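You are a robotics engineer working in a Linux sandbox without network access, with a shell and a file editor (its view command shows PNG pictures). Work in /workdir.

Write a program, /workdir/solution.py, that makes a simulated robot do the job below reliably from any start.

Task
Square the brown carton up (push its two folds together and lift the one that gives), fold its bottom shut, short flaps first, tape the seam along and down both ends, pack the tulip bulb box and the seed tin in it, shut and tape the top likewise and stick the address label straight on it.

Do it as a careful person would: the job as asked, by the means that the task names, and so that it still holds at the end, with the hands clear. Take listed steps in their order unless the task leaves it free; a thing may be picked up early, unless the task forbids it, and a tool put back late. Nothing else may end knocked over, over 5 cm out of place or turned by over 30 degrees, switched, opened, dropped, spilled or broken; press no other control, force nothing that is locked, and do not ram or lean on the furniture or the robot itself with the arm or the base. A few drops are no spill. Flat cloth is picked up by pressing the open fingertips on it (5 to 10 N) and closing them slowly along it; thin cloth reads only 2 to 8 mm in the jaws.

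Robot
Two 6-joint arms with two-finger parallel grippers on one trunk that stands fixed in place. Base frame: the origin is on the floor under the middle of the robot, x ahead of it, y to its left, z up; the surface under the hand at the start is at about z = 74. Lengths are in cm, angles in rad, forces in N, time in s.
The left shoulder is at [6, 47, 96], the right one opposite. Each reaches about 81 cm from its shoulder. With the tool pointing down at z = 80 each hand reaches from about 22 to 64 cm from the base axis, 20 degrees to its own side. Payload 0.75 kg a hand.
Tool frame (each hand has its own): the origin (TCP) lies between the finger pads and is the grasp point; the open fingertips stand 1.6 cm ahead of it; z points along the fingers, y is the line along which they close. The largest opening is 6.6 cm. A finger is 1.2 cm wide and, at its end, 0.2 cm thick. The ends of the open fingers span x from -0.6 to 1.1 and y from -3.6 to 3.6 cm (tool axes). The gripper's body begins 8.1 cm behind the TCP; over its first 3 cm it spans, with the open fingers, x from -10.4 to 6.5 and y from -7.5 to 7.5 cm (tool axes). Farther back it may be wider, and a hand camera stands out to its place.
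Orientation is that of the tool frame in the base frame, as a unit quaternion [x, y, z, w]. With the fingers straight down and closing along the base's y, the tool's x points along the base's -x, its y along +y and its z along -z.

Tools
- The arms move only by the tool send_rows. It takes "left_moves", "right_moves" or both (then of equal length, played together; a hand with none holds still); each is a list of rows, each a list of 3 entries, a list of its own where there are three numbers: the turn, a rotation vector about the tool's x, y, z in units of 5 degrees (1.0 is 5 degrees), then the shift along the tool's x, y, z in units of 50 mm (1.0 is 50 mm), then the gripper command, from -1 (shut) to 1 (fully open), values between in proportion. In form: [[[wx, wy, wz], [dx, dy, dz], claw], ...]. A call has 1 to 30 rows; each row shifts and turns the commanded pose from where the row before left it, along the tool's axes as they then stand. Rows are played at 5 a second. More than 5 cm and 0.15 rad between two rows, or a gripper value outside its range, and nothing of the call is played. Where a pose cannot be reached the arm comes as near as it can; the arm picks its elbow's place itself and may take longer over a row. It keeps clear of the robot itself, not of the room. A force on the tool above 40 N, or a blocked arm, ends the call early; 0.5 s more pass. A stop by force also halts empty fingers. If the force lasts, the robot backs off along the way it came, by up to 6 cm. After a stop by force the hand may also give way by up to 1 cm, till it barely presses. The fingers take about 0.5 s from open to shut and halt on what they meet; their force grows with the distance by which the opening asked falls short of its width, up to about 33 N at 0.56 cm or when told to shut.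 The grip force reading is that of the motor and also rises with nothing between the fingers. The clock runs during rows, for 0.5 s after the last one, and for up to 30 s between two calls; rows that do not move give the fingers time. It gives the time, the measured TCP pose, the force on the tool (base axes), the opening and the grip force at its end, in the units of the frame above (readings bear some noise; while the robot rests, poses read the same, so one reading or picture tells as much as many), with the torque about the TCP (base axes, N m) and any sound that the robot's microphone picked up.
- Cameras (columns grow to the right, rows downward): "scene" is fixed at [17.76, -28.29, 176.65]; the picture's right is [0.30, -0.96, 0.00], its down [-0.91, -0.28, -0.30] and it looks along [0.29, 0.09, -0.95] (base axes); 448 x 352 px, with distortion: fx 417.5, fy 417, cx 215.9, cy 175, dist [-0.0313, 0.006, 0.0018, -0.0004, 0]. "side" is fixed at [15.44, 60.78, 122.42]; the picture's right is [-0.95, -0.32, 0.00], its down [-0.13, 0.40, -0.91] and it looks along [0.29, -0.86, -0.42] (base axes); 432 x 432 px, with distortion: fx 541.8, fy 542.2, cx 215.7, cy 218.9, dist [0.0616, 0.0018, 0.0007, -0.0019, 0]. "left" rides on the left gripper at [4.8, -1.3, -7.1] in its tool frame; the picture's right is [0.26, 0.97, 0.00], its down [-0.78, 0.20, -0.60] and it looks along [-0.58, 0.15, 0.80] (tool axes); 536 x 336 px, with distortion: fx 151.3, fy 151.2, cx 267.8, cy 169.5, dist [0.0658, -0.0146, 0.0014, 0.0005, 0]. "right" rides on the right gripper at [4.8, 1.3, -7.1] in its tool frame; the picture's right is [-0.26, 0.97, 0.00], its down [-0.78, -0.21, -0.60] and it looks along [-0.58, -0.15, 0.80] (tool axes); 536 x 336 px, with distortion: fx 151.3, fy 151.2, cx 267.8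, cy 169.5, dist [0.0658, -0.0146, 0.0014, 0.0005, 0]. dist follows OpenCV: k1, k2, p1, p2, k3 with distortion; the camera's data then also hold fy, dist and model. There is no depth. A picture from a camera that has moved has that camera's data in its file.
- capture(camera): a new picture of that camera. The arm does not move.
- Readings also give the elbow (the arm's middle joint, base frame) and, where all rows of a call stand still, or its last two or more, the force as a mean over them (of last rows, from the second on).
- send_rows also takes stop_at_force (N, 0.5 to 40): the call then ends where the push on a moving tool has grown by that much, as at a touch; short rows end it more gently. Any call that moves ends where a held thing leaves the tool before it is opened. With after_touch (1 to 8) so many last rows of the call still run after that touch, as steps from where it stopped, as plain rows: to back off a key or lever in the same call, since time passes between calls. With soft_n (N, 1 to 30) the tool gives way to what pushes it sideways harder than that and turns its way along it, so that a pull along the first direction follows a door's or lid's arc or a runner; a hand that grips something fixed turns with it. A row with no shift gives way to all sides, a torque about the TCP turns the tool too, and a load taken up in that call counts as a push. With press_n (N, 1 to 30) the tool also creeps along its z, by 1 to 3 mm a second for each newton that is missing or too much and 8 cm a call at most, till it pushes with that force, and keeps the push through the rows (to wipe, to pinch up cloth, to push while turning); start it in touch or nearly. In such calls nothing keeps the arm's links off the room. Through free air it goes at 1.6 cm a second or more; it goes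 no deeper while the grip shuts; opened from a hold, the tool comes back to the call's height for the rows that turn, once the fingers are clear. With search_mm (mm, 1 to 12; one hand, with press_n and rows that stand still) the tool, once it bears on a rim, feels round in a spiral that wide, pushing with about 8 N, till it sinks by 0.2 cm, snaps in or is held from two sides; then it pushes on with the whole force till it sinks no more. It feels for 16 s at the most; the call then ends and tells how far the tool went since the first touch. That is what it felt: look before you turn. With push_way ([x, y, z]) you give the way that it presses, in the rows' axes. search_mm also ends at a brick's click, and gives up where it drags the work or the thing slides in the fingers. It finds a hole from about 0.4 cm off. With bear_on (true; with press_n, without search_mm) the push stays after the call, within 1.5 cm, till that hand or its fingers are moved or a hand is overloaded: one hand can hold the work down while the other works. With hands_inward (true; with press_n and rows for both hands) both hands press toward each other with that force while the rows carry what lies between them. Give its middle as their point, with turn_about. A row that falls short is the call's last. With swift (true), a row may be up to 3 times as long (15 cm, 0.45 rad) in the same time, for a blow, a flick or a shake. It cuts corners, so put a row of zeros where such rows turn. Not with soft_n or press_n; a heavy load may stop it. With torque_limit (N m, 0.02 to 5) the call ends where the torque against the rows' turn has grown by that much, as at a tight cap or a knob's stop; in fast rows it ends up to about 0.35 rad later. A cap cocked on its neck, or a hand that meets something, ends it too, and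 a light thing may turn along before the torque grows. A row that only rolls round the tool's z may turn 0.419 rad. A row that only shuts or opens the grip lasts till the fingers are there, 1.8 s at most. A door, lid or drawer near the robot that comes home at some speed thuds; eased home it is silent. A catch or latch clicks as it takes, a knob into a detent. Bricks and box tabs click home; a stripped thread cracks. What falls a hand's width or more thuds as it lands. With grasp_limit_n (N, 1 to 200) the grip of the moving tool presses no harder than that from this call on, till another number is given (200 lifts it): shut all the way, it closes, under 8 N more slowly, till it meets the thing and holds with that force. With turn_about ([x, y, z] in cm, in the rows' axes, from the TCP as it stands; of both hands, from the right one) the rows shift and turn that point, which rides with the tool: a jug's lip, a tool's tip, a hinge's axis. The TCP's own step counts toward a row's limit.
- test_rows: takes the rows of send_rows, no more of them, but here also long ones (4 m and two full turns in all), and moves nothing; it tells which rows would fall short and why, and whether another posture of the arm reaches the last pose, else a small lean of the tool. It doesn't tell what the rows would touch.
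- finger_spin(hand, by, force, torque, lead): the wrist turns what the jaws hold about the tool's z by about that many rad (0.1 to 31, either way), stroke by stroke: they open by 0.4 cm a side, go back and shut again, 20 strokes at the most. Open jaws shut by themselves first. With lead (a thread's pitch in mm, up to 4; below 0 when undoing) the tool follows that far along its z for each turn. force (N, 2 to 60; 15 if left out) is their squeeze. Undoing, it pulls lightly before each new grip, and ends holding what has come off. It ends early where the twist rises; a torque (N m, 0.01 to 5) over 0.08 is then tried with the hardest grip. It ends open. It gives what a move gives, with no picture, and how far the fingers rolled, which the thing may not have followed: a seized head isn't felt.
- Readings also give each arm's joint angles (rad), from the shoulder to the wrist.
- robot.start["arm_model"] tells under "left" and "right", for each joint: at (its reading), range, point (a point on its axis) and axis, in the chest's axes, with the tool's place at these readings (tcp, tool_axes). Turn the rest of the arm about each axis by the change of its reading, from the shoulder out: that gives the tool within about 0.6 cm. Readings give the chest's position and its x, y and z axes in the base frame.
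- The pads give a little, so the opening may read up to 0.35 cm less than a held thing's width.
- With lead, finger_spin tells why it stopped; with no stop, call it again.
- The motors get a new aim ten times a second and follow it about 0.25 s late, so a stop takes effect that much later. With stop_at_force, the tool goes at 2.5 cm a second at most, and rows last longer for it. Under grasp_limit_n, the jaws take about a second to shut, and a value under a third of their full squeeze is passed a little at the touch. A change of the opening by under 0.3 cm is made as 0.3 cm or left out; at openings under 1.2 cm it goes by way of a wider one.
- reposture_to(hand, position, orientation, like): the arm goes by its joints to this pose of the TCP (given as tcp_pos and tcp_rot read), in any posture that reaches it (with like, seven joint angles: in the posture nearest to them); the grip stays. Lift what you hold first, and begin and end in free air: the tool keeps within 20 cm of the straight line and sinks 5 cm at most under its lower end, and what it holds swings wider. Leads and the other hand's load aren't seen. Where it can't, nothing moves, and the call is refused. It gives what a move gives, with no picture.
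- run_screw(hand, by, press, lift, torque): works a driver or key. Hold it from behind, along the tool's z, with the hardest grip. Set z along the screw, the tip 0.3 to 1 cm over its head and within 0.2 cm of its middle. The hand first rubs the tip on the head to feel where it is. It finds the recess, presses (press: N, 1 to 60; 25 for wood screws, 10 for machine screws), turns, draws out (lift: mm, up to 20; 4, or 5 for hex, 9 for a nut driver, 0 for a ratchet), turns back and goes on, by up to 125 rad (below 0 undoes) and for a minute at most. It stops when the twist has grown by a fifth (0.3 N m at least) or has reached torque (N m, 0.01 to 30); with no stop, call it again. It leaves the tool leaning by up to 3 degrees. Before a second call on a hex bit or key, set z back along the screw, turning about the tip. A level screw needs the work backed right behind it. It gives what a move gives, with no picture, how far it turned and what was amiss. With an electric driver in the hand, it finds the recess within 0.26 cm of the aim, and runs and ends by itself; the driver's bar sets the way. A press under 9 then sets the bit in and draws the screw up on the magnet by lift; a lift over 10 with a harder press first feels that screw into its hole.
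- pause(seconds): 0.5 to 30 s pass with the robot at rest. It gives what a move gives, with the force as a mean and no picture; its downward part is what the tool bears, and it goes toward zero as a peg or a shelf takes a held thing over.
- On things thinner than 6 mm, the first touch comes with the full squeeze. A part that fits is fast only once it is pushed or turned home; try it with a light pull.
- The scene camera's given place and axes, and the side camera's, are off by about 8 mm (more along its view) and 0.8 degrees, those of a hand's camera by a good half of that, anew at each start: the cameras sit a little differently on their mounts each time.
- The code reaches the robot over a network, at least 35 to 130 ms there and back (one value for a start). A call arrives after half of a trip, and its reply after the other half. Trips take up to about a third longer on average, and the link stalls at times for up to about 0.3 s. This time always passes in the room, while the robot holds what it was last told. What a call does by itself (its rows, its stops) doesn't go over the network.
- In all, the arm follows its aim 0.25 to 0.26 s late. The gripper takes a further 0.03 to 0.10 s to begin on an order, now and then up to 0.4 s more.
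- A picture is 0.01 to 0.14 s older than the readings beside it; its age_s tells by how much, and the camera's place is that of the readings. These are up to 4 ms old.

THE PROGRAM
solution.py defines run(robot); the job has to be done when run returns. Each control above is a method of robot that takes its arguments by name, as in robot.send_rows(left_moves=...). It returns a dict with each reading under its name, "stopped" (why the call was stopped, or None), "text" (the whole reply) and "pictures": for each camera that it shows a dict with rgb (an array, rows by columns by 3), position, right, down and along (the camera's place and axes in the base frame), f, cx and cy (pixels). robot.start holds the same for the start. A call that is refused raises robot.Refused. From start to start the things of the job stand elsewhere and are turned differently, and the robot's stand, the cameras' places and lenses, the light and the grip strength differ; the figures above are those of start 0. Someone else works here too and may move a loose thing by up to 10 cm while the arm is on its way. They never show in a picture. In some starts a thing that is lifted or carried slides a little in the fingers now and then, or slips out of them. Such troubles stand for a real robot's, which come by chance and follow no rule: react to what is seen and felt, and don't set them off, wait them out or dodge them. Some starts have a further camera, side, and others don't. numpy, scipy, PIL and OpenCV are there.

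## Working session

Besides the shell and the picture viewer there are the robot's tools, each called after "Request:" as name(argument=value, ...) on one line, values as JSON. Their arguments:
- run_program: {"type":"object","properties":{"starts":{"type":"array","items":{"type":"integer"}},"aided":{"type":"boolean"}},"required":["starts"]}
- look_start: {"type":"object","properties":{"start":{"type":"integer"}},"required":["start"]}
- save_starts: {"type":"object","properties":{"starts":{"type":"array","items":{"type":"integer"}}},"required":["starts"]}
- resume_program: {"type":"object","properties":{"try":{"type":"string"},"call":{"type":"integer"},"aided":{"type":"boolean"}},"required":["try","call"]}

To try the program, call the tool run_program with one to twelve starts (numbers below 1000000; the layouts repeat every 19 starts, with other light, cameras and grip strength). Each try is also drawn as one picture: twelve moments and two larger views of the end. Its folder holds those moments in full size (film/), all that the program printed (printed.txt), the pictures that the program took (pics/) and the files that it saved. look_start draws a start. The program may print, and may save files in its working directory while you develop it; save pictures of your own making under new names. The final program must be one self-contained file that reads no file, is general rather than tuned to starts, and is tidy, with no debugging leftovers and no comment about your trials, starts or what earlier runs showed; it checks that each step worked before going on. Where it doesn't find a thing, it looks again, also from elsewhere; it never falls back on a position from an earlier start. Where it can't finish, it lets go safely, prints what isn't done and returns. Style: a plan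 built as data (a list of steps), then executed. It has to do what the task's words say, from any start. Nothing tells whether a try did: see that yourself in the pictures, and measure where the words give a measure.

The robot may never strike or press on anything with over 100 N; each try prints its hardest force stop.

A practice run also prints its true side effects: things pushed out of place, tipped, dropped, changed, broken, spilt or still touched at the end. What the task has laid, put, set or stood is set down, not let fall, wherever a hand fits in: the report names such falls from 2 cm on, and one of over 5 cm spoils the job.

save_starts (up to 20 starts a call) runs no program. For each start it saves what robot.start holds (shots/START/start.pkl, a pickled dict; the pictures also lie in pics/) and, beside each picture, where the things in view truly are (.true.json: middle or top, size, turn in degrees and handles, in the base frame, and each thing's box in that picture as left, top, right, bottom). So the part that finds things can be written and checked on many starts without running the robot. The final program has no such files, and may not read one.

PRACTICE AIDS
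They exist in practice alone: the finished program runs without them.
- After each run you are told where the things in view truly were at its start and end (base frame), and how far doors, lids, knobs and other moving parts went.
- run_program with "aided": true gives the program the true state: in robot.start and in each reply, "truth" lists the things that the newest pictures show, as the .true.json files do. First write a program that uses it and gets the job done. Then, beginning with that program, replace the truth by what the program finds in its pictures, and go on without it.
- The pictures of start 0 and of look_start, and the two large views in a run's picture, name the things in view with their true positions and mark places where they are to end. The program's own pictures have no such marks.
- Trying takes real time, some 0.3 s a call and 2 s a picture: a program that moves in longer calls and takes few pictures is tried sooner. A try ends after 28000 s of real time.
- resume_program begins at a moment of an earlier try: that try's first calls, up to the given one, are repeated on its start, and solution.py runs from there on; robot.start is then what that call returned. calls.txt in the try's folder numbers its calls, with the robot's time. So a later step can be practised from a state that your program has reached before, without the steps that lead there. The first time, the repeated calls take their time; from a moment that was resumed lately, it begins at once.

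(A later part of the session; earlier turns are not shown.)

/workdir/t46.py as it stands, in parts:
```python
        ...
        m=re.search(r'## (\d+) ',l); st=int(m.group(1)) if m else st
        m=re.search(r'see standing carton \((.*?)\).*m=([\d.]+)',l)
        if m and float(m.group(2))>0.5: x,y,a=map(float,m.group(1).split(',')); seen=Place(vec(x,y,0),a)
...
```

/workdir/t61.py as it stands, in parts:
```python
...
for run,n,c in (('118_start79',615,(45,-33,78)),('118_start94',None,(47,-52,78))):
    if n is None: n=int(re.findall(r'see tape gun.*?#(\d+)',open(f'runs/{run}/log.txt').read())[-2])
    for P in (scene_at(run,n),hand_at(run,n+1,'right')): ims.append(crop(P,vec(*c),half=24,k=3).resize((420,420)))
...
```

Request:
run_program(starts=[145,164,150,137,139,140,142,143], aided=true)

```text
start 145: the program ran to its end; ended at 855 s after 476 calls; force stops 0; side effects: none; picture: runs/128_start145/film.png
truly, at the start (base frame, cm): tulip bulb box middle [26.7, 6.6, 77.5], turned -68.0 degrees; brown carton inside top [41.6, -5.1, 81.8], turned -100.0 degrees; seed tin middle [24.9, 21.4, 77.7], turned -17.0 degrees; address label middle [45.7, 14.2, 81.5], turned -67.0 degrees; label feeder middle [48.0, 15.3, 77.7], turned -67.0 degrees; brown carton back bottom flap middle [34.6, -19.2, 75.1], turned to 0.0 degrees (shut 90.0, open 0.0); brown carton front bottom flap middle [37.2, -4.4, 74.2], turned to 0.0 degrees (shut 90.0, open 0.0); brown carton left bottom flap middle [38.1, -1.5, 74.8], turned to 0.0 degrees (shut 90.0, open 0.0); brown carton right bottom flap middle [34.5, -22.2, 74.4], turned to -0.0 degrees (shut 90.0, open 0.0); brown carton back wall middle [43.4, -20.7, 75.1], turned to 178.0 degrees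 (shut 90.0, open 0.0); brown carton left wall middle [46.5, -2.9, 74.8], turned to 2.0 degrees (shut 90.0, open 0.0); brown carton right wall middle [42.9, -23.7, 74.4], turned to 2.0 degrees (shut 90.0, open 0.0); brown carton back top flap middle [52.1, -22.2, 75.1], turned to 0.0 degrees (shut 90.0, open 0.0); brown carton front top flap middle [54.7, -7.4, 74.2], turned to 0.0 degrees (shut 90.0, open 0.0); brown carton left top flap middle [54.8, -4.4, 74.8], turned to 0.0 degrees (shut 90.0, open 0.0); brown carton right top flap middle [51.3, -25.1, 74.4], turned to -0.0 degrees (shut 90.0, open 0.0)
truly, at the end (base frame, cm): brown carton middle [22.3, 3.2, 86.6], turned -90.0 degrees; tulip bulb box middle [38.9, 29.7, 77.5], turned -9.0 degrees; brown carton inside top [29.9, 3.2, 91.1], turned -90.0 degrees; seed tin middle [24.7, 27.7, 77.7], turned -17.0 degrees; address label middle [45.7, 14.2, 81.5], turned -67.0 degrees; brown carton left wall middle [29.9, 13.7, 86.6], turned to 88.1 degrees (shut 90.0, open 0.0); brown carton left bottom flap middle [29.8, 9.9, 91.3], turned to 90.0 degrees (shut 90.0, open 0.0); brown carton left top flap middle [29.9, 13.7, 78.2], turned to 0.1 degrees (shut 90.0, open 0.0); red tape gun middle [42.3, -59.0, 76.9], turned 21.0 degrees; brown carton front bottom flap middle [26.1, 3.2, 91.7], turned to 90.3 degrees (shut 90.0, open 0.0); brown carton back bottom flap middle [33.8, 2.8, 91.7], turned to 90.3 degrees (shut 90.0, open 0.0)
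truly, parts that move: brown carton back bottom flap turns from 90 (shut) to 0 (open) degrees: 0 at the start, -11.3 to 90.5 on the way, 90.3 at the end; brown carton front bottom flap turns from 90 (shut) to 0 (open) degrees: 0 at the start, -0.3 to 90.3 on the way, 90.3 at the end; brown carton left bottom flap turns from 90 (shut) to 0 (open) degrees: 0 at the start, 0 to 98.3 on the way, 90 at the end; brown carton right bottom flap turns from 90 (shut) to 0 (open) degrees: -0 at the start, -0 to 136.5 on the way, 90 at the end; brown carton back wall turns from 90 (shut) to 0 (open) degrees: 178 at the start, 45 to 178 on the way, 91.9 at the end; brown carton left wall turns from 90 (shut) to 0 (open) degrees: 2 at the start, 2 to 135 on the way, 88.1 at the end; brown carton right wall turns from 90 (shut) to 0 (open) degrees: 2 at the start, 2 to 135 on the way, 88.1 at the end; brown carton back top flap turns from 90 (shut) to 0 (open) degrees: 0 at the start, -0.4 to 3.2 on the way, 0.9 at the end
Trouble with 'put the tape gun back': dropped
Trouble with 'put the tape gun back': dropped
Trouble with 'put the tape gun back': dropped

start 164: the program ran to its end; ended at 855 s after 470 calls; force stops 0; side effects: none; picture: runs/128_start164/film.png
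truly, at the start (base frame, cm): tulip bulb box middle [26.7, 6.6, 77.5], turned -68.0 degrees; brown carton inside top [41.6, -5.1, 81.8], turned -100.0 degrees; seed tin middle [24.9, 21.4, 77.7], turned -17.0 degrees; address label middle [45.7, 14.2, 81.5], turned -67.0 degrees; brown carton back bottom flap middle [34.6, -19.1, 75.1], turned to 0.0 degrees (shut 90.0, open 0.0); brown carton right bottom flap middle [34.5, -22.2, 74.4], turned to -0.0 degrees (shut 90.0, open 0.0); brown carton front bottom flap middle [37.2, -4.4, 74.2], turned to 0.0 degrees (shut 90.0, open 0.0); brown carton back wall middle [43.4, -20.7, 75.1], turned to 178.0 degrees (shut 90.0, open 0.0); brown carton left bottom flap middle [38.1, -1.5, 74.8], turned to 0.0 degrees (shut 90.0, open 0.0); brown carton right wall middle [42.9, -23.6, 74.4], turned to 2.0 degrees (shut 90.0, open 0.0); brown carton left wall middle [46.5, -2.9, 74.8], turned to 2.0 degrees (shut 90.0, open 0.0); brown carton back top flap middle [52.2, -22.2, 75.1], turned to 0.0 degrees (shut 90.0, open 0.0); brown carton right top flap middle [51.3, -25.1, 74.4], turned to -0.0 degrees (shut 90.0, open 0.0); brown carton front top flap middle [54.7, -7.4, 74.2], turned to 0.0 degrees (shut 90.0, open 0.0); brown carton left top flap middle [54.8, -4.4, 74.8], turned to 0.0 degrees (shut 90.0, open 0.0); label feeder middle [48.0, 15.3, 77.7], turned -67.0 degrees
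truly, at the end (base frame, cm): brown carton middle [29.2, -4.2, 86.6], turned -67.0 degrees; tulip bulb box middle [38.8, 29.6, 77.5], turned -9.0 degrees; brown carton inside top [36.3, -1.2, 91.1], turned -67.0 degrees; seed tin middle [24.9, 27.4, 77.7], turned -17.0 degrees; address label middle [45.7, 14.2, 81.5], turned -67.0 degrees; brown carton left wall middle [32.2, 8.5, 86.6], turned to 88.2 degrees (shut 90.0, open 0.0); red tape gun middle [42.1, -59.3, 76.9], turned 20.0 degrees; brown carton left bottom flap middle [33.6, 4.9, 91.3], turned to 90.0 degrees (shut 90.0, open 0.0)
truly, parts that move: brown carton back bottom flap turns from 90 (shut) to 0 (open) degrees: 0 at the start, -11.2 to 90.4 on the way, 90.3 at the end; brown carton right bottom flap turns from 90 (shut) to 0 (open) degrees: -0 at the start, -0 to 130.5 on the way, 90 at the end; brown carton front bottom flap turns from 90 (shut) to 0 (open) degrees: 0 at the start, -0.8 to 90.3 on the way, 90.3 at the end; brown carton back wall turns from 90 (shut) to 0 (open) degrees: 178 at the start, 45 to 178 on the way, 91.8 at the end; brown carton left bottom flap turns from 90 (shut) to 0 (open) degrees: 0 at the start, 0 to 97.5 on the way, 90 at the end; brown carton right wall turns from 90 (shut) to 0 (open) degrees: 2 at the start, 2 to 135 on the way, 88.2 at the end; brown carton left wall turns from 90 (shut) to 0 (open) degrees: 2 at the start, 2 to 135 on the way, 88.2 at the end; brown carton back top flap turns from 90 (shut) to 0 (open) degrees: 0 at the start, 0 to 3.7 on the way, 1 at the end
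Trouble with 'put the tape gun back': dropped
Trouble with 'put the tape gun back': dropped
Trouble with 'put the tape gun back': dropped

start 150: the program ran to its end; ended at 978 s after 552 calls; force stops 5, the hardest at 48 N; side effects: none; picture: runs/128_start150/film.png
truly, at the start (base frame, cm): brown carton middle [30.2, -12.2, 74.2], turned -66.0 degrees; tulip bulb box middle [31.0, 6.0, 77.5], turned 15.0 degrees; brown carton inside top [26.1, -14.0, 81.8], turned -66.0 degrees; seed tin middle [22.3, 15.3, 77.7], turned -105.0 degrees; address label middle [36.1, 19.0, 81.5], turned -54.0 degrees; brown carton back wall middle [36.2, -25.9, 75.1], turned to 178.0 degrees (shut 90.0, open 0.0); brown carton back top flap middle [44.4, -22.3, 75.1], turned to 0.0 degrees (shut 90.0, open 0.0); brown carton right wall middle [37.5, -28.7, 74.4], turned to 2.0 degrees (shut 90.0, open 0.0); label feeder middle [38.2, 20.5, 77.7], turned -54.0 degrees; brown carton right top flap middle [45.2, -25.2, 74.4], turned to -0.0 degrees (shut 90.0, open 0.0); brown carton back bottom flap middle [28.1, -29.5, 75.1], turned to 0.0 degrees (shut 90.0, open 0.0); brown carton left wall middle [28.9, -9.5, 74.8], turned to 2.0 degrees (shut 90.0, open 0.0); brown carton right bottom flap middle [29.7, -32.1, 74.4], turned to -0.0 degrees (shut 90.0, open 0.0); brown carton front top flap middle [38.3, -8.6, 74.2], turned to 0.0 degrees (shut 90.0, open 0.0); brown carton left top flap middle [36.7, -6.0, 74.8], turned to 0.0 degrees (shut 90.0, open 0.0); brown carton front bottom flap middle [22.0, -15.8, 74.2], turned to 0.0 degrees (shut 90.0, open 0.0)
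truly, at the end (base frame, cm): brown carton middle [40.0, -10.6, 86.2], turned -42.0 degrees; tulip bulb box middle [31.9, 33.5, 77.5], turned 15.0 degrees; brown carton inside top [45.0, -4.9, 90.9], turned -42.0 degrees; seed tin middle [24.1, 23.8, 77.7], turned -104.0 degrees; address label middle [36.1, 19.0, 81.5], turned -54.0 degrees; label feeder middle [38.2, 20.5, 77.7], turned -54.0 degrees
truly, parts that move: brown carton back wall turns from 90 (shut) to 0 (open) degrees: 178 at the start, 45 to 178 on the way, 92 at the end; brown carton back top flap turns from 90 (shut) to 0 (open) degrees: 0 at the start, -0.9 to 3.2 on the way, 1.4 at the end; brown carton right wall turns from 90 (shut) to 0 (open) degrees: 2 at the start, 2 to 135 on the way, 88 at the end; brown carton right top flap turns from 90 (shut) to 0 (open) degrees: -0 at the start, -0.3 to 0.6 on the way, 0.6 at the end; brown carton back bottom flap turns from 90 (shut) to 0 (open) degrees: 0 at the start, -8.3 to 90.4 on the way, 90.3 at the end; brown carton left wall turns from 90 (shut) to 0 (open) degrees: 2 at the start, 2 to 135 on the way, 88 at the end; brown carton right bottom flap turns from 90 (shut) to 0 (open) degrees: -0 at the start, -0 to 132.8 on the way, 90 at the end; brown carton front top flap turns from 90 (shut) to 0 (open) degrees: 0 at the start, -21.8 to 2.6 on the way, -21.8 at the end
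Trouble with 'slide the flat carton to where there is room': the flat carton did not come along
Trouble with 'put the tape gun back': dropped
Trouble with 'put the tape gun back': dropped
Trouble with 'put the tape gun back': stopped in row 2 (right hand): the force on the tool passed its limit at 40 N (the readings are from after the stop); the commanded pose is now the measured one
Trouble with 'put the tape gun back': dropped
Trouble with 'put the tape gun back': stopped in row 6 (right hand): the force on the tool passed its limit at 41 N (the readings are from after the stop) (hand on the other arm); the commanded pose is now the measured one
Trouble with 'put the tape gun back': stopped in row 11 (right hand): the force on the tool passed its limit at 44 N (the readings are from after the stop) (hand on the other arm); the commanded pose is now the measured one
Trouble with letting go: stopped in row 3 (left hand): the force on the tool passed its limit at 40 N (the readings are from after the stop); the commanded pose is now the measured one
Trouble with 'put the tape gun back': stopped in row 3 (right hand): the force on the tool passed its limit at 48 N (the readings are from after the stop) (hand on the other arm); the commanded pose is now the measured one
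Trouble with 'put the tape gun back': the tape gun is not to be seen
GAVE UP at 13

start 137: the program ran to its end; ended at 1037 s after 579 calls; force stops 1, the hardest at 51 N; side effects: none; picture: runs/128_start137/film.png
truly, at the start (base frame, cm): brown carton middle [36.9, -9.4, 74.2], turned -96.0 degrees; tulip bulb box middle [34.3, 11.4, 77.5], turned -30.0 degrees; brown carton inside top [32.4, -8.9, 81.8], turned -96.0 degrees; seed tin middle [30.4, 23.0, 77.7], turned 141.0 degrees; address label middle [55.1, 17.2, 81.5], turned -88.0 degrees; brown carton left wall middle [37.2, -6.4, 74.8], turned to 2.0 degrees (shut 90.0, open 0.0); brown carton left bottom flap middle [28.8, -5.5, 74.8], turned to 0.0 degrees (shut 90.0, open 0.0); brown carton front bottom flap middle [28.0, -8.4, 74.2], turned to 0.0 degrees (shut 90.0, open 0.0); brown carton left top flap middle [45.6, -7.3, 74.8], turned to 0.0 degrees (shut 90.0, open 0.0); brown carton front top flap middle [45.7, -10.3, 74.2], turned to 0.0 degrees (shut 90.0, open 0.0); brown carton back wall middle [35.3, -24.3, 75.1], turned to 178.0 degrees (shut 90.0, open 0.0); brown carton back bottom flap middle [26.4, -23.3, 75.1], turned to 0.0 degrees (shut 90.0, open 0.0); brown carton back top flap middle [44.1, -25.2, 75.1], turned to 0.0 degrees (shut 90.0, open 0.0); label feeder middle [57.7, 17.3, 77.7], turned -88.0 degrees; red tape gun middle [47.1, -46.5, 76.9], turned 25.0 degrees
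truly, at the end (base frame, cm): brown carton middle [31.9, -14.0, 86.6], turned -57.0 degrees; tulip bulb box middle [43.2, 32.5, 77.5], turned -30.0 degrees; brown carton inside top [38.3, -9.8, 91.1], turned -57.0 degrees; seed tin middle [29.3, 30.1, 77.7], turned 141.0 degrees; address label middle [55.1, 17.2, 81.5], turned -88.0 degrees
truly, parts that move: brown carton left wall turns from 90 (shut) to 0 (open) degrees: 2 at the start, 2 to 135 on the way, 88.6 at the end; brown carton left bottom flap turns from 90 (shut) to 0 (open) degrees: 0 at the start, 0 to 98.4 on the way, 90 at the end; brown carton front bottom flap turns from 90 (shut) to 0 (open) degrees: 0 at the start, 0 to 90.3 on the way, 90.2 at the end; brown carton left top flap turns from 90 (shut) to 0 (open) degrees: 0 at the start, 0 to 0 on the way, 0 at the end; brown carton front top flap turns from 90 (shut) to 0 (open) degrees: 0 at the start, -5.5 to 3.3 on the way, -1.4 at the end; brown carton back wall turns from 90 (shut) to 0 (open) degrees: 178 at the start, 45 to 178 on the way, 91.4 at the end; brown carton back bottom flap turns from 90 (shut) to 0 (open) degrees: 0 at the start, -10.4 to 90.4 on the way, 90.3 at the end; brown carton back top flap turns from 90 (shut) to 0 (open) degrees: 0 at the start, -1.2 to 8.6 on the way, 1.2 at the end
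Trouble with 'stand the seed tin out of the way': the seed tin has been moved
Trouble with 'push the folds together and lift one': the fold did not give
Trouble with 'put the tape gun back': dropped
Trouble with 'put the tape gun back': stopped in row 5 (right hand): the force on the tool passed its limit at 51 N (the readings are from after the stop); the commanded pose is now the measured one
Trouble with 'put the tape gun back': dropped
Trouble with 'put the tape gun back': dropped
Trouble with 'put the tape gun back': the right hand fell short
Trouble with 'put the tape gun back': the right hand fell short
Trouble with 'put the tape gun back': the right hand fell short
Trouble with 'put the tape gun back': the right hand fell short
GAVE UP at 13

start 139: the program ran to its end; ended at 846 s after 486 calls; force stops 0; side effects: none; picture: runs/128_start139/film.png
truly, at the start (base frame, cm): brown carton middle [36.5, -21.0, 74.2], turned -82.0 degrees; tulip bulb box middle [28.7, 4.3, 77.5], turned -4.0 degrees; brown carton inside top [32.1, -21.6, 81.8], turned -82.0 degrees; seed tin middle [24.1, 14.9, 77.7], turned 22.0 degrees; address label middle [47.0, 12.0, 81.5], turned -66.0 degrees; brown carton back wall middle [38.6, -35.8, 75.1], turned to 178.0 degrees (shut 90.0, open 0.0); brown carton back bottom flap middle [29.8, -37.0, 75.1], turned to 0.0 degrees (shut 90.0, open 0.0); brown carton right wall middle [39.0, -38.8, 74.4], turned to 2.0 degrees (shut 90.0, open 0.0); brown carton left wall middle [36.1, -18.0, 74.8], turned to 2.0 degrees (shut 90.0, open 0.0); brown carton back top flap middle [47.4, -34.6, 75.1], turned to 0.0 degrees (shut 90.0, open 0.0); brown carton front bottom flap middle [27.7, -22.2, 74.2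], turned to 0.0 degrees (shut 90.0, open 0.0); brown carton right bottom flap middle [30.6, -40.0, 74.4], turned to -0.0 degrees (shut 90.0, open 0.0); brown carton left bottom flap middle [27.7, -19.1, 74.8], turned to 0.0 degrees (shut 90.0, open 0.0); label feeder middle [49.3, 13.1, 77.7], turned -66.0 degrees; brown carton front top flap middle [45.3, -19.7, 74.2], turned to 0.0 degrees (shut 90.0, open 0.0); brown carton right top flap middle [47.4, -37.6, 74.4], turned to -0.0 degrees (shut 90.0, open 0.0)
truly, at the end (base frame, cm): brown carton middle [30.2, -14.9, 86.6], turned -58.0 degrees; tulip bulb box middle [37.3, 30.2, 77.5], turned -4.0 degrees; brown carton inside top [36.8, -10.9, 91.1], turned -58.0 degrees; seed tin middle [23.2, 28.3, 77.7], turned 20.0 degrees; address label middle [47.0, 12.0, 81.5], turned -66.0 degrees; red tape gun middle [37.5, -55.0, 76.9], turned -2.0 degrees
truly, parts that move: brown carton back wall turns from 90 (shut) to 0 (open) degrees: 178 at the start, 45 to 178 on the way, 91.5 at the end; brown carton back bottom flap turns from 90 (shut) to 0 (open) degrees: 0 at the start, -10.7 to 90.4 on the way, 90.3 at the end; brown carton right wall turns from 90 (shut) to 0 (open) degrees: 2 at the start, 2 to 135 on the way, 88.5 at the end; brown carton left wall turns from 90 (shut) to 0 (open) degrees: 2 at the start, 2 to 135 on the way, 88.5 at the end; brown carton back top flap turns from 90 (shut) to 0 (open) degrees: 0 at the start, -1.6 to 0.9 on the way, 0.9 at the end; brown carton front bottom flap turns from 90 (shut) to 0 (open) degrees: 0 at the start, -0.8 to 90.3 on the way, 90.3 at the end; brown carton right bottom flap turns from 90 (shut) to 0 (open) degrees: -0 at the start, -0 to 135.1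 on the way, 90 at the end; brown carton left bottom flap turns from 90 (shut) to 0 (open) degrees: 0 at the start, 0 to 99.1 on the way, 90 at the end
Trouble with 'put the tape gun back': dropped
Trouble with 'put the tape gun back': dropped
Trouble with 'put the tape gun back': dropped

start 140: the program ran to its end; ended at 979 s after 543 calls; force stops 1, the hardest at 53 N; side effects: none; picture: runs/128_start140/film.png
truly, at the start (base frame, cm): brown carton middle [35.8, -10.6, 74.2], turned -88.0 degrees; tulip bulb box middle [29.3, 10.2, 77.5], turned 1.0 degrees; brown carton inside top [31.4, -10.7, 81.8], turned -88.0 degrees; seed tin middle [27.2, 18.5, 77.7], turned -98.0 degrees; address label middle [48.2, 11.5, 81.5], turned -112.0 degrees; brown carton left wall middle [35.7, -7.6, 74.8], turned to 2.0 degrees (shut 90.0, open 0.0); brown carton left bottom flap middle [27.2, -7.9, 74.8], turned to 0.0 degrees (shut 90.0, open 0.0); brown carton front bottom flap middle [26.9, -10.9, 74.2], turned to 0.0 degrees (shut 90.0, open 0.0); brown carton left top flap middle [44.2, -7.2, 74.8], turned to 0.0 degrees (shut 90.0, open 0.0); label feeder middle [50.6, 10.5, 77.7], turned -112.0 degrees; brown carton back wall middle [36.4, -25.6, 75.1], turned to 178.0 degrees (shut 90.0, open 0.0); brown carton front top flap middle [44.7, -10.2, 74.2], turned to 0.0 degrees (shut 90.0, open 0.0); brown carton back bottom flap middle [27.5, -25.9, 75.1], turned to 0.0 degrees (shut 90.0, open 0.0); brown carton right wall middle [36.5, -28.6, 74.4], turned to 2.0 degrees (shut 90.0, open 0.0); brown carton back top flap middle [45.3, -25.2, 75.1], turned to 0.0 degrees (shut 90.0, open 0.0); brown carton right bottom flap middle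 [28.0, -28.9, 74.4], turned to -0.0 degrees (shut 90.0, open 0.0)
truly, at the end (base frame, cm): brown carton middle [38.2, -9.9, 86.6], turned -46.0 degrees; tulip bulb box middle [49.8, 25.9, 77.5], turned 1.0 degrees; brown carton inside top [43.7, -4.6, 91.1], turned -46.0 degrees; seed tin middle [36.0, 31.8, 77.7], turned -99.0 degrees; address label middle [48.2, 11.5, 81.5], turned -112.0 degrees
truly, parts that move: brown carton left wall turns from 90 (shut) to 0 (open) degrees: 2 at the start, 2 to 135 on the way, 89.2 at the end; brown carton left bottom flap turns from 90 (shut) to 0 (open) degrees: 0 at the start, 0 to 97.8 on the way, 90 at the end; brown carton front bottom flap turns from 90 (shut) to 0 (open) degrees: 0 at the start, -1.5 to 90.3 on the way, 90.3 at the end; brown carton left top flap turns from 90 (shut) to 0 (open) degrees: 0 at the start, 0 to 0 on the way, 0 at the end; brown carton back wall turns from 90 (shut) to 0 (open) degrees: 178 at the start, 45 to 178 on the way, 90.8 at the end; brown carton front top flap turns from 90 (shut) to 0 (open) degrees: 0 at the start, -17 to 2.5 on the way, -4.5 at the end; brown carton back bottom flap turns from 90 (shut) to 0 (open) degrees: 0 at the start, -10.3 to 90.4 on the way, 90.3 at the end; brown carton right wall turns from 90 (shut) to 0 (open) degrees: 2 at the start, 2 to 135 on the way, 89.2 at the end
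Trouble with 'put the tape gun back': dropped
Trouble with 'put the tape gun back': stopped in row 5 (right hand): the force on the tool passed its limit at 53 N (the readings are from after the stop); the commanded pose is now the measured one
Trouble with 'put the tape gun back': dropped
Trouble with 'put the tape gun back': dropped
Trouble with 'put the tape gun back': stopped in row 23 (right hand): the arm was blocked (hand on the other arm); the commanded pose is now the measured one
Trouble with 'put the tape gun back': stopped in row 23 (right hand): the arm was blocked (hand on the other arm); the commanded pose is now the measured one
Trouble with 'put the tape gun back': stopped in row 23 (right hand): the arm was blocked (hand on the other arm); the commanded pose is now the measured one
Trouble with 'put the tape gun back': stopped in row 24 (right hand): the arm was blocked (hand on the other arm); the commanded pose is now the measured one
GAVE UP at 13

start 142: the program ran to its end; ended at 929 s after 536 calls; force stops 1, the hardest at 50 N; side effects: none; picture: runs/128_start142/film.png
truly, at the start (base frame, cm): brown carton middle [37.6, -13.2, 74.2], turned -85.0 degrees; tulip bulb box middle [34.9, 6.6, 77.5], turned 53.0 degrees; brown carton inside top [33.2, -13.6, 81.8], turned -85.0 degrees; seed tin middle [35.6, 21.8, 77.7], turned -147.0 degrees; address label middle [51.4, 12.9, 81.5], turned -100.0 degrees; brown carton left bottom flap middle [28.9, -11.0, 74.8], turned to 0.0 degrees (shut 90.0, open 0.0); brown carton left wall middle [37.3, -10.2, 74.8], turned to 2.0 degrees (shut 90.0, open 0.0); brown carton front bottom flap middle [28.8, -14.0, 74.2], turned to 0.0 degrees (shut 90.0, open 0.0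); brown carton left top flap middle [45.8, -9.5, 74.8], turned to 0.0 degrees (shut 90.0, open 0.0); brown carton back bottom flap middle [30.1, -29.0, 75.1], turned to 0.0 degrees (shut 90.0, open 0.0); brown carton back wall middle [39.0, -28.2, 75.1], turned to 178.0 degrees (shut 90.0, open 0.0); brown carton front top flap middle [46.5, -12.4, 74.2], turned to 0.0 degrees (shut 90.0, open 0.0); brown carton right bottom flap middle [30.8, -31.9, 74.4], turned to -0.0 degrees (shut 90.0, open 0.0); brown carton right wall middle [39.2, -31.2, 74.4], turned to 2.0 degrees (shut 90.0, open 0.0); brown carton back top flap middle [47.8, -27.4, 75.1], turned to 0.0 degrees (shut 90.0, open 0.0); brown carton right top flap middle [47.7, -30.4, 74.4], turned to -0.0 degrees (shut 90.0, open 0.0)
truly, at the end (base frame, cm): brown carton middle [29.2, 2.8, 86.6], turned -49.0 degrees; tulip bulb box middle [48.1, 28.0, 77.5], turned 22.0 degrees; brown carton inside top [35.0, 7.8, 91.1], turned -49.0 degrees; seed tin middle [33.7, 30.1, 77.7], turned -145.0 degrees; address label middle [51.4, 12.9, 81.5], turned -100.0 degrees; brown carton left wall middle [28.2, 15.8, 86.6], turned to 88.5 degrees (shut 90.0, open 0.0); brown carton left bottom flap middle [30.6, 12.8, 91.3], turned to 90.0 degrees (shut 90.0, open 0.0); brown carton left top flap middle [28.2, 15.8, 78.1], turned to 0.1 degrees (shut 90.0, open 0.0); brown carton back bottom flap middle [38.2, 10.1, 91.7], turned to 90.3 degrees (shut 90.0, open 0.0); brown carton back wall middle [41.1, 12.6, 86.6], turned to 91.5 degrees (shut 90.0, open 0.0); brown carton front bottom flap middle [32.1, 5.3, 91.7], turned to 90.2 degrees (shut 90.0, open 0.0)
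truly, parts that move: brown carton left bottom flap turns from 90 (shut) to 0 (open) degrees: 0 at the start, 0 to 94.7 on the way, 90 at the end; brown carton left wall turns from 90 (shut) to 0 (open) degrees: 2 at the start, 2 to 135 on the way, 88.5 at the end; brown carton front bottom flap turns from 90 (shut) to 0 (open) degrees: 0 at the start, 0 to 90.3 on the way, 90.2 at the end; brown carton left top flap turns from 90 (shut) to 0 (open) degrees: 0 at the start, 0 to 0.1 on the way, 0.1 at the end; brown carton back bottom flap turns from 90 (shut) to 0 (open) degrees: 0 at the start, -7.8 to 90.3 on the way, 90.3 at the end; brown carton back wall turns from 90 (shut) to 0 (open) degrees: 178 at the start, 45 to 178 on the way, 91.5 at the end; brown carton front top flap turns from 90 (shut) to 0 (open) degrees: 0 at the start, -8.9 to 3.9 on the way, -6 at the end; brown carton right bottom flap turns from 90 (shut) to 0 (open) degrees: -0 at the start, -0 to 129.1 on the way, 90 at the end
Trouble with 'put the tape gun back': dropped
Trouble with 'put the tape gun back': dropped
Trouble with 'put the tape gun back': stopped in row 6 (right hand): the force on the tool passed its limit at 50 N (the readings are from after the stop); the commanded pose is now the measured one
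Trouble with 'put the tape gun back': the right hand fell short
Trouble with 'put the tape gun back': the right hand fell short
Trouble with 'put the tape gun back': the right hand fell short
Trouble with 'put the tape gun back': the right hand fell short
Trouble with 'put the tape gun back': the right hand fell short
GAVE UP at 13

start 143: the program ran to its end; ended at 714 s after 400 calls; force stops 0; side effects: none; picture: runs/128_start143/film.png
truly, at the start (base frame, cm): brown carton middle [30.9, -13.8, 74.2], turned -74.0 degrees; tulip bulb box middle [30.0, 10.5, 77.5], turned 23.0 degrees; brown carton inside top [26.7, -15.0, 81.8], turned -74.0 degrees; seed tin middle [35.3, 21.9, 77.7], turned -112.0 degrees; address label middle [49.9, 14.2, 81.5], turned -83.0 degrees; brown carton left wall middle [30.1, -10.9, 74.8], turned to 2.0 degrees (shut 90.0, open 0.0); brown carton left top flap middle [38.3, -8.6, 74.8], turned to 0.0 degrees (shut 90.0, open 0.0); brown carton front top flap middle [39.5, -11.4, 74.2], turned to 0.0 degrees (shut 90.0, open 0.0); brown carton left bottom flap middle [21.9, -13.3, 74.8], turned to 0.0 degrees (shut 90.0, open 0.0); brown carton front bottom flap middle [22.4, -16.3, 74.2], turned to 0.0 degrees (shut 90.0, open 0.0); brown carton back wall middle [35.0, -28.3, 75.1], turned to 178.0 degrees (shut 90.0, open 0.0); brown carton back top flap middle [43.6, -25.8, 75.1], turned to 0.0 degrees (shut 90.0, open 0.0); brown carton back bottom flap middle [26.5, -30.7, 75.1], turned to 0.0 degrees (shut 90.0, open 0.0); brown carton right wall middle [35.9, -31.2, 74.4], turned to 2.0 degrees (shut 90.0, open 0.0); brown carton right top flap middle [44.0, -28.8, 74.4], turned to -0.0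 degrees (shut 90.0, open 0.0); brown carton right bottom flap middle [27.7, -33.5, 74.4], turned to -0.0 degrees (shut 90.0, open 0.0)
truly, at the end (base frame, cm): brown carton middle [30.7, -13.1, 86.6], turned -63.0 degrees; tulip bulb box middle [29.9, 31.9, 77.5], turned 22.0 degrees; brown carton inside top [37.5, -9.7, 91.1], turned -63.0 degrees; seed tin middle [43.9, 27.9, 77.7], turned -114.0 degrees; address label middle [49.9, 14.2, 81.5], turned -83.0 degrees; red tape gun middle [26.3, -39.7, 76.7], turned 69.0 degrees
truly, parts that move: brown carton left wall turns from 90 (shut) to 0 (open) degrees: 2 at the start, 2 to 135 on the way, 88.6 at the end; brown carton left top flap turns from 90 (shut) to 0 (open) degrees: 0 at the start, 0 to 0 on the way, 0 at the end; brown carton front top flap turns from 90 (shut) to 0 (open) degrees: 0 at the start, 0 to 3.7 on the way, 1.2 at the end; brown carton left bottom flap turns from 90 (shut) to 0 (open) degrees: 0 at the start, 0 to 95.4 on the way, 88.1 at the end; brown carton front bottom flap turns from 90 (shut) to 0 (open) degrees: 0 at the start, 0 to 90.3 on the way, 52.1 at the end; brown carton back wall turns from 90 (shut) to 0 (open) degrees: 178 at the start, 45 to 178 on the way, 91.4 at the end; brown carton back top flap turns from 90 (shut) to 0 (open) degrees: 0 at the start, -1.6 to 1.6 on the way, 0.5 at the end; brown carton back bottom flap turns from 90 (shut) to 0 (open) degrees: 0 at the start, -7.4 to 90.4 on the way, 53 at the end
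Trouble with 'take the tape gun': stopped in row 10 (right hand): the held thing left the tool; the commanded pose is now the measured one
Trouble with 'take the tape gun': the right hand fell short
Trouble with 'take the tape gun': the right hand fell short
Trouble with 'take the tape gun': the right hand fell short
Trouble with 'take the tape gun': the right hand fell short
Trouble with 'take the tape gun': the right hand fell short
Trouble with 'take the tape gun': the right hand fell short
Trouble with 'take the tape gun': the right hand fell short
GAVE UP at 11
```

```bash
cd /workdir; for n in 145 164 150 137 139 140 142 143; do echo "--- $n"; sed -n '/^## 11/,$p' runs/128_start$n/log.txt | grep -o "DROP.*\|see tape gun.*\|Trouble.*\|see standing carton ([^)]*)" | sed "s/Trouble with '[^']*'/T/; s/see tape gun/g/; s/see standing carton/box/; s/the force on the tool passed its limit at//; s/(the readings.*stop)//;s/; the comm.*//" | grep -v "m=0.00\|T: dropped" | sed 's/ m=/ /; s/ #[0-9]*//; s/  */ /g' | cut -c1-90 | awk '{k=substr($0,1,14)} k!=p{print} {p=k}' | head -22; done
```

```text
--- 145
box (36.9,-12.2,-60)
g (36.0,-62.5,21) [-0. -0.] 0.83
DROP 13 [ 44. -39. 121.] -> [43.8, -37.2, 121.5] 115.0 89 [96.6, 129.7]
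g (22.3,-17.3,-65) [0.8 1. ] 0.87
DROP 13 [ 46. -43. 118.] -> [47.3, -37.8, 90.8] -82.0 90 [67.1, 98.3]
g (47.9,-37.4,-80) [-92.2 46.1] 0.49 err [0.6 0.4] 2
g (27.4,-48.4,-15) [-3.2 -0.7] 0.86
DROP 13 [ 44. -35. 121.] -> [20.9, -20.7, 83.4] -54.0 26 [70.5, 89.2]
g (21.4,-21.1,-52) [-18.3 18. ] 0.57 err [ 0.5 -0.4] 2
g (35.7,-63.5,23) [-0. -0.] 0.81 err [1.5 0.4] 2
box (29.8,3.2,-89)
--- 164
box (37.0,-11.5,-58)
g (36.0,-62.5,20) [-0. -0.] 0.82
DROP 13 [ 49. -56. 110.] -> [28.9, -37.1, 77.2] -37.0 90 [67.6, 90.3]
g (29.4,-36.9,-36) [-88. -20.5] 0.75 err [0.5 0.2] 1
g (23.0,-45.6,-55) [-3.2 0.3] 0.84
DROP 13 [ 48. -54. 111.] -> [39.4, -40.5, 76.1] -41.0 176 [72.7, 80.7]
g (40.6,-39.2,-41) [174.2 -0.9] 0.65 err [0.7 0.3] 1
DROP 13 [ 41. -31. 119.] -> [25.3, -36.5, 76.9] -8.0 0 [74.0, 79.8]
g (26.4,-36.4,-6) [-0.4 1.9] 0.82 err [1.1 0.1] 2
g (35.2,-63.5,20) [-0. -0.] 0.78 err [1.3 0.6] -0
box (36.2,-0.8,-66)
--- 150
box (37.7,-12.3,-60)
g (29.7,-56.4,11) [-0. -0.] 0.75
DROP 13 [ 44. -46. 115.] -> [39.2, -32.0, 76.1] -44.0 176 [72.7, 80.8]
g (39.6,-32.2,-44) [176.2 -1.2] 0.64
DROP 13 [ 38. -55. 110.] -> [37.1, -54.5, 107.6] -155.0 133 [87.6, 114.1]
g (26.2,-23.9,-38) [175.3 -0.4] 0.60 err [ 0.5 -0.2] 0
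T: stopped in row 2 (right hand): 40 N 
g (27.0,-22.3,-40) [175.3 -2.5] 0.61
DROP 13 [ 43. -43. 117.] -> [35.6, -20.6, 76.1] -26.0 176 [72.7, 80.8]
g (36.2,-20.6,-27) [176.6 -0.5] 0.59
T: stopped in row 6 (right hand): 41 N (hand on the other arm)
g (36.2,-20.6,-27) [176.7 -0.4] 0.57
T: stopped in row 11 (right hand): 44 N (hand on the other arm)
Trouble with letting go: stopped in row 3 (left hand): 40 N 
g (33.0,-15.7,-37) [176.7 1. ] 0.53
T: stopped in row 3 (right hand): 48 N (hand on the other arm)
g (31.2,-20.7,-31) [-90.4 25.7] 0.19
T: the tape gun is not to be seen
--- 137
box (37.6,-12.4,-59)
g (39.4,-52.0,24) [-0. 0.] 0.69 err [0. 0.1] -1
DROP 13 [ 49. -43. 114.] -> [38.2, -26.3, 76.1] -19.0 176 [72.7, 80.8]
g (38.3,-26.7,-20) [175.1 -2.4] 0.64
T: stopped in row 5 (right hand): 51 N 
g (38.4,-26.7,-20) [174.2 -2.9] 0.62
DROP 13 [ 48. -48. 110.] -> [46.7, -48.3, 107.8] -142.0 132 [87.4, 114.2]
g (43.3,-31.5,-17) [176.4 -2.7] 0.65
DROP 13 [ 48. -48. 108.] -> [47.1, -47.8, 103.3] -142.0 138 [84.6, 109.5]
g (30.9,-28.2,-23) [177.2 -0.3] 0.60
T: the right hand fell short
g (31.0,-28.1,-23) [176.3 -0.9] 0.59
T: the right hand fell short
g (30.9,-28.1,-23) [177. -0.5] 0.60
T: the right hand fell short
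g (30.9,-28.2,-23) [176.4 -1. ] 0.61
T: the right hand fell short
--- 139
box (37.2,-11.8,-57)
g (29.4,-56.5,-3) [-0. -0.] 0.74
DROP 13 [ 45. -45. 117.] -> [46.6, -26.3, 76.1] -56.0 176 [72.7, 80.8]
g (47.2,-27.1,-56) [177.3 -0.6] 0.55
DROP 13 [ 44. -51. 113.] -> [41.9, -29.4, 76.1] -43.0 176 [72.8, 80.7]
g (43.1,-29.2,-45) [175.4 -2.2] 0.59
DROP 13 [ 44. -53. 111.] -> [41.5, -31.9, 76.1] -50.0 176 [72.7, 80.7]
g (42.6,-32.0,-51) [174.3 -1.5] 0.60
g (29.1,-57.1,-0) [-0. -0.] 0.75 err [ 1.1 -0.8] 2
box (37.1,-11.4,-59)
--- 140
box (37.6,-12.6,-62)
g (28.3,-53.0,18) [ 0. -0.] 0.78
DROP 13 [ 42. -45. 112.] -> [31.8, -24.8, 76.1] -22.0 176 [72.7, 80.8]
g (32.5,-25.0,-22) [175.8 -2. ] 0.51
T: stopped in row 5 (right hand): 53 N 
g (32.6,-24.9,-22) [175.9 -2.3] 0.56
DROP 13 [ 41. -33. 119.] -> [41.8, -25.7, 90.8] -135.0 90 [67.1, 98.3]
g (47.9,-24.1,-143) [ 96.7 -10.5] 0.48 err [6.1 1.6] -8
g (24.0,-14.0,-78) [-1. -0.7] 0.84 err [ 0.5 -0.7] 1
DROP 13 [ 43. -39. 119.] -> [25.3, 2.1, 76.1] -57.0 176 [72.7, 80.8]
g (26.0,1.6,-57) [176.3 -3.2] 0.49
T: stopped in row 23 (right hand): the arm was blocked (hand on the other arm)
g (26.0,1.6,-57) [176.3 -3. ] 0.48
T: stopped in row 23 (right hand): the arm was blocked (hand on the other arm)
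g (26.0,1.6,-57) [176.2 -3.4] 0.48
T: stopped in row 23 (right hand): the arm was blocked (hand on the other arm)
g (26.0,1.7,-57) [176.6 -2.2] 0.47
T: stopped in row 24 (right hand): the arm was blocked (hand on the other arm)
--- 142
box (37.7,-12.3,-60)
g (38.8,-57.8,5) [0. 0.] 0.73
DROP 13 [ 46. -39. 121.] -> [44.7, -36.8, 121.9] 115.0 89 [96.9, 130.0]
g (31.3,-17.2,-89) [0.2 0.1] 0.75
DROP 13 [ 45. -37. 120.] -> [28.4, -13.5, 76.1] -17.0 176 [72.7, 80.8]
g (28.9,-13.5,-17) [173.8 -2.9] 0.55
T: stopped in row 6 (right hand): 50 N 
g (28.9,-13.5,-17) [173.6 -2.6] 0.57
T: the right hand fell short
g (28.9,-13.5,-17) [174.1 -2.5] 0.59
T: the right hand fell short
g (29.0,-13.4,-18) [174. -2.2] 0.61
T: the right hand fell short
g (29.3,-12.6,-20) [174.4 -3.1] 0.56
T: the right hand fell short
g (29.4,-12.5,-20) [174.2 -2.9] 0.56
T: the right hand fell short
--- 143
box (37.2,-11.3,-59)
g (31.8,-53.1,10) [-0. 0.] 0.67
T: stopped in row 10 (right hand): the held thing left the tool
box (37.2,-11.2,-59)
g (21.2,-47.6,68) [176.1 -0.3] 0.64
T: the right hand fell short
box (37.2,-11.2,-59)
g (21.3,-47.6,68) [175.5 -1.1] 0.67
T: the right hand fell short
box (37.2,-11.2,-59)
g (21.4,-47.6,68) [175.1 -1.5] 0.67
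T: the right hand fell short
box (37.2,-11.2,-59)
g (21.5,-47.4,68) [174. -2.8] 0.61
T: the right hand fell short
box (37.2,-11.2,-59)
g (21.4,-47.4,68) [174.2 -2.7] 0.61
T: the right hand fell short
box (37.2,-11.2,-59)
g (21.2,-47.6,68) [176. -0.2] 0.64
T: the right hand fell short
box (37.2,-11.2,-59)
```

```bash
cd /workdir && grep -H "held thing left" runs/1[0-2]*_start*/printed.txt | sed 's/runs.//; s/.printed.txt:Trouble with//; s/: the held thing.*//; s/stopped in//' | cut -c1-110; ls -d runs/1[0-2]*_start* | wc -l; grep -n "def raised" -A10 src/10_geometry.py;  grep -n "def room" -A8 src/10_geometry.py; cat mock2.py
```

```text
100_start12 'take the tape gun':  row 5 (right hand)
100_start3 'take the tape gun':  row 4 (right hand)
101_start3 'tape the bottom':  row 8 (right hand)
101_start6 'stand the seed tin out of the way':  row 5 (left hand)
101_start6 'take the tape gun':  row 1 (right hand)
101_start6 letting go:  row 8 (right hand)
107_start39 'put the tape gun back':  row 5 (right hand)
111_start47 'take the tape gun':  row 7 (right hand)
111_start48 'put the tape gun back again':  row 10 (right hand)
111_start50 'stand the tulip bulb box out of the way':  row 5 (left hand)
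112_start48 'stand the seed tin out of the way':  row 5 (left hand)
112_start54 'stand the tulip bulb box out of the way':  row 9 (left hand)
113_start54 'stand the tulip bulb box out of the way':  row 5 (left hand)
115_start36 'take the tape gun':  row 7 (right hand)
115_start36 'pack the seed tin':  row 7 (left hand)
115_start50 'put the tape gun back':  row 7 (right hand)
115_start59 letting go:  row 1 (right hand)
115_start59 'take the tape gun again':  row 14 (right hand)
115_start63 'stand the tulip bulb box out of the way':  row 5 (left hand)
115_start65 'take the tape gun again':  row 10 (right hand)
116_start78 'pack the seed tin':  row 5 (left hand)
116_start78 'take the tape gun again':  row 11 (right hand)
118_start79 'take the tape gun':  row 5 (right hand)
118_start79 'take the tape gun':  row 14 (right hand)
118_start79 'put the tape gun back':  row 5 (right hand)
118_start83 'take the tape gun':  row 9 (right hand)
118_start84 'take the tape gun':  row 16 (right hand)
118_start84 'pack the seed tin':  row 5 (left hand)
118_start84 'pack the seed tin':  row 6 (left hand)
118_start84 'take the tape gun again':  row 7 (right hand)
118_start93 'take the tape gun again':  row 10 (right hand)
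122_start113 'take the tape gun':  row 13 (right hand)
122_start114 'take the tape gun':  row 16 (right hand)
122_start114 'take the tape gun':  row 11 (right hand)
126_start110 'stand the seed tin out of the way':  row 5 (left hand)
127_start149 'put the tape gun back':  row 5 (right hand)
128_start143 'take the tape gun':  row 10 (right hand)
164
210:def raised(hand, q, height=106):
211-    """The posture with the shoulder lifted till the hand is high above all things."""
212-    pose = forward(hand, q)
213-    lift = (height - tip_of(pose)[2]) / norm((pose.p - SHOULDER[hand])[:2])
214-    return q - vec(0, np.clip(lift, 0, min(0.7, q[1] - JOINT_LOW[1] - 0.1)), 0, 0, 0, 0)
215-
216-
217-def room(q):
218-    """How far (rad) the nearest joint limit is, or the straight wrist, where the arm loses an axis."""
219-    return -9.0 if q is None else min((q - JOINT_LOW).min(), (JOINT_HIGH - q).min(), abs(q[4]) - 0.1)
217:def room(q):
218-    """How far (rad) the nearest joint limit is, or the straight wrist, where the arm loses an axis."""
219-    return -9.0 if q is None else min((q - JOINT_LOW).min(), (JOINT_HIGH - q).min(), abs(q[4]) - 0.1)
import sys,pickle,json,numpy as np,os,io,contextlib,traceback,glob,time
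os.environ['MOCK']='1'
ns={'__name__':'sol'}; exec(compile(open('solution.py').read(),'solution.py','exec'),ns); globals().update({k:v for k,v in ns.items() if not k.startswith('__')})
from scipy.spatial import cKDTree
def blk(x,y,z): return np.stack(np.meshgrid(*[np.linspace(a,b,int((b-a)/1.5)+2) for a,b in (x,y,z)]),-1).reshape(-1,3)
BODY=np.vstack([blk((-1.3,1.3),(-7.5,7.5),(-9.8,-7.5)),blk((-10.6,-2),(-2.3,2.3),(-14,-10)),blk((2,5.3),(-2,2),(-9.3,-7.2)),blk((6.4,6.5),(-2,2),(-8.4,-8.3)),blk((-2.5,2.5),(-3,3),(-22,-10))])
def cloud(h,q,w):
    P,J=chain(h,q); f=np.array([[x*(0.6+0.28*min(d,7)),y*(w/2+k*(0.2+0.33*min(d,6))),1.6-d] for d in range(10) for x in (-1,0,1) for y in (-1,1) for k in (0,1)])
    arm=[p+d for p in np.linspace(J[2][0],J[4][0],12) for d in 2.5*np.vstack([np.eye(3),-np.eye(3)])]
    return np.vstack([np.vstack([BODY,f])@P.R.T+P.p,arm])
def where(): return [f.name+':'+str(f.lineno) for f in traceback.extract_stack() if f.filename=='solution.py' and f.lineno>L0 and f.lineno<L1][-1:]
src=open('solution.py').read().split('\n'); L0=[i for i,l in enumerate(src) if 'squaring the carton' in l][0]; L1=[i for i,l in enumerate(src) if 'development harness' in l][0]
class M:
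    class Refused(Exception): pass
    job=None; step=0
    def __init__(s,a):
        s.start=pickle.load(open(f'shots/{a}/start.pkl','rb')); T={}
        for f in sorted(glob.glob(f'shots/{a}/pics/*.true.json')): T.update({t['name']:t for t in json.load(open(f))['things']})
        s.load(s.start,T); s.n=0; s.near={}; s.m=9; s.rows=0; s.T=T
    def load(s,last,truth,sent=None):
        s.l=dict(last); s.l.pop('pictures',0); s.l.pop('truth',0); s.l.update(stopped=None,text='',right_finger_force=float(os.environ.get('G',32))); s.truth=list(truth.values()); s.start['truth']=s.truth
        s.q={h:np.delete(s.l[h+'_joint angles'],2)*JOINT_SIGN[h] for h in HANDS}; s.p=sent or {h:forward(h,s.q[h]) for h in HANDS}
    def warn(s,what,d):
        w=where(); k=f"{s.step}.{w[0].split(':')[0] if w else ''} {what}"; s.near[k]=round(min(float(d),s.near.get(k,9)),2 if 'room' in what else 1)
    def send_rows(s,**k):
        for i in range(max(len(k.get(h+'_moves',[])) for h in HANDS)):
          C={}
          for h in HANDS:
            for w,d,g in k.get(h+'_moves',[])[i:i+1]:
                assert norm(d)<=1.0001 and norm(w)*rad(5)<=0.1501 and abs(g)<=1,(w,d,g)
                p,R=s.p[h]; s.p[h]=Pose(p+R@np.array(d)*5,R@rot(np.array(w)*rad(5))); q=inverse(h,s.p[h],s.q[h]); s.rows+=1
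                if np.abs(q-s.q[h]).max()>0.45: s.warn(h[0]+' jump room',-np.abs(q-s.q[h]).max())
                s.q[h]=q
                if room(q)<0.02: s.warn(h[0]+' room'+str(np.argmin(np.r_[np.minimum(q-JOINT_LOW,JOINT_HIGH-q),abs(q[4])-0.1])),room(q))
                s.l[h+'_gripper_width']=min(max(3.3*(g+1),s.floor(h)),4.4 if 'pin_short' in str(where()) or 'spread' in str(where()) else 9)
                j=s.job
                if j and j.label and j.gun and j.leaflet is not None:
                    C[h]=c=cloud(h,s.q[h],s.l[h+'_gripper_width']); c[:,2]+=max(0,74-c[:,2].min()); B={'stand':[STAND],'leaflet':j.leaflet}; w=(where() or [''])[0].split(':')[0]
                    if h=='right' and j.rig.right.lever.any(): g=np.vstack([drum(12.4,2.5,(-2.5,2.5),5.5),drum(23.45,-3.27,(-2.6,2.6),1.25)]); c=np.vstack([c,(g@j.held.R.T+j.held.p)@s.p[h].R.T+s.p[h].p])
                    if w!='take_label': B['feeder']=feeder_blocks(j.label)
                    else: B['feeder']=feeder_blocks(j.label)[:1]; B['box']=[Block(j.box,both_ways(LONG+0.2),both_ways(WIDE+0.2),(-11,0.3))]
                    if w not in('take_gun','return_gun') and j.held is None: B['gun']=gun_blocks(j.gun)
                    if w!='carry': B.update({it.name[:3]:[item_block(it,p)] for it,p in j.items.items() if p.p[2]==TABLE})
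                    for n,bs in B.items():
                        d=min([b.distance(c).min() for b in bs]+[9])
                        if d<(0.7 if w!='take_label' or n!='feeder' else -0.2):
                            s.warn(h[0]+' '+n,d)
                            if os.environ.get('D'): i=np.argmin(np.min([b.distance(c) for b in bs],0)); print(s.step,h,n,round(d,1),c[i].round(1),((c[i]-s.p[h].p)@s.p[h].R).round(1),s.p[h].p.round(1),file=sys.stderr)
            s.l[h+'_joint angles']=list(np.insert(s.q[h]*JOINT_SIGN[h],2,0))
          if norm(s.p['left'].p-s.p['right'].p)<30:
            A,B=[C[h] if h in C else cloud(h,s.q[h],s.l[h+'_gripper_width']) for h in HANDS]; d=cKDTree(A).query(B,distance_upper_bound=3)[0].min()
            if d<1.0: s.warn('hands',d)
        for h in HANDS: s.l[h+'_joint angles']=list(np.insert(s.q[h]*JOINT_SIGN[h],2,0))
        s.n+=1; return dict(s.l,text='heard: rip, snap' if 'roll' in (where() or [''])[0] else '')
    def floor(s,h):
        w=[f.name for f in traceback.extract_stack()]; return 5.3 if 'carry' in w else 2.2 if h=='right' and ('take_gun' in w or 'tape_seam' in w or 'return_gun' in w) else 0
    def reposture_to(s,hand,position,orientation,like):
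        s.p[hand]=Pose(np.array(position),Rotation.from_quat(orientation).as_matrix()); s.q[hand]=np.delete(like,2)*JOINT_SIGN[hand]; return s.send_rows()
    def capture(s,camera): return {'pictures':s.start['pictures'],'truth':s.truth}
    def pause(s,seconds): return dict(s.l)
if not os.environ.get('FF'): ns['STIFFNESS']=STIFFNESS*1e3; ns['SAG']=0*SAG; ns['FRICTION']=0*FRICTION
def ideal(m):
    T=m.T; J=ns['Job']
    def lying(j):
        if j.flat is None:
            n='brown carton left wall' if 'brown carton left wall' in T else 'brown carton back wall'; t=T[n]; yaw=azimuth(vec(*t['axis']))+90
            j.flat=Place(vec(*t['centre'][:2],TABLE)-(7.68 if 'left' in n else 26)*heading(yaw),wrap(yaw)); j.angle=2
    def item(j,it): t=T[it.name]; return j.items.setdefault(it,Place((*t['centre'][:2],TABLE),t['yaw']))
    def label(j): l=T['address label']; j.label=Place(l['centre'],l['yaw']+90)
    G=json.load(open('guns.json'))
    def gun(j): g=G[str(A)]; j.gun=Place((*g[:2],GUN_LEVEL),g[2])
    J.find_lying_carton=lying; J.find_item=item; J.find_label=label; J.find_gun=gun; J.confirm_item=lambda j,it:0; J.find_gun_in_hand=lambda j:0
    def box(j,near,*a,**k): j.box=near; j.flaps=a[0]; return 0
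    J.find_box=box; ns['PLAN'][0]=ns['PLAN'][0]._replace(action=lambda j:j.rig.park())
    if os.path.exists('mock_extra.py'): exec(open('mock_extra.py').read(),{**globals(),'J':J})
for A in sys.argv[1:]:
    m=M(A); ideal(m); o=io.StringIO(); t0=time.time()
    try:
        with contextlib.redirect_stdout(o): ns['run'](m)
        print(A,'calls',m.n,'rows',m.rows,f'{time.time()-t0:.0f}s',m.near,*[l for l in o.getvalue().split('\n') if l.startswith(('Trouble','GAVE'))or os.environ.get('P') and l.startswith(('   places','   az','   pinch'))],sep=' ')
    except Exception as e:
        print(A,o.getvalue()[-300:]); print(''.join(traceback.format_exception(e)[2:])[-900:])
    if os.environ.get('V'): print(o.getvalue())
```

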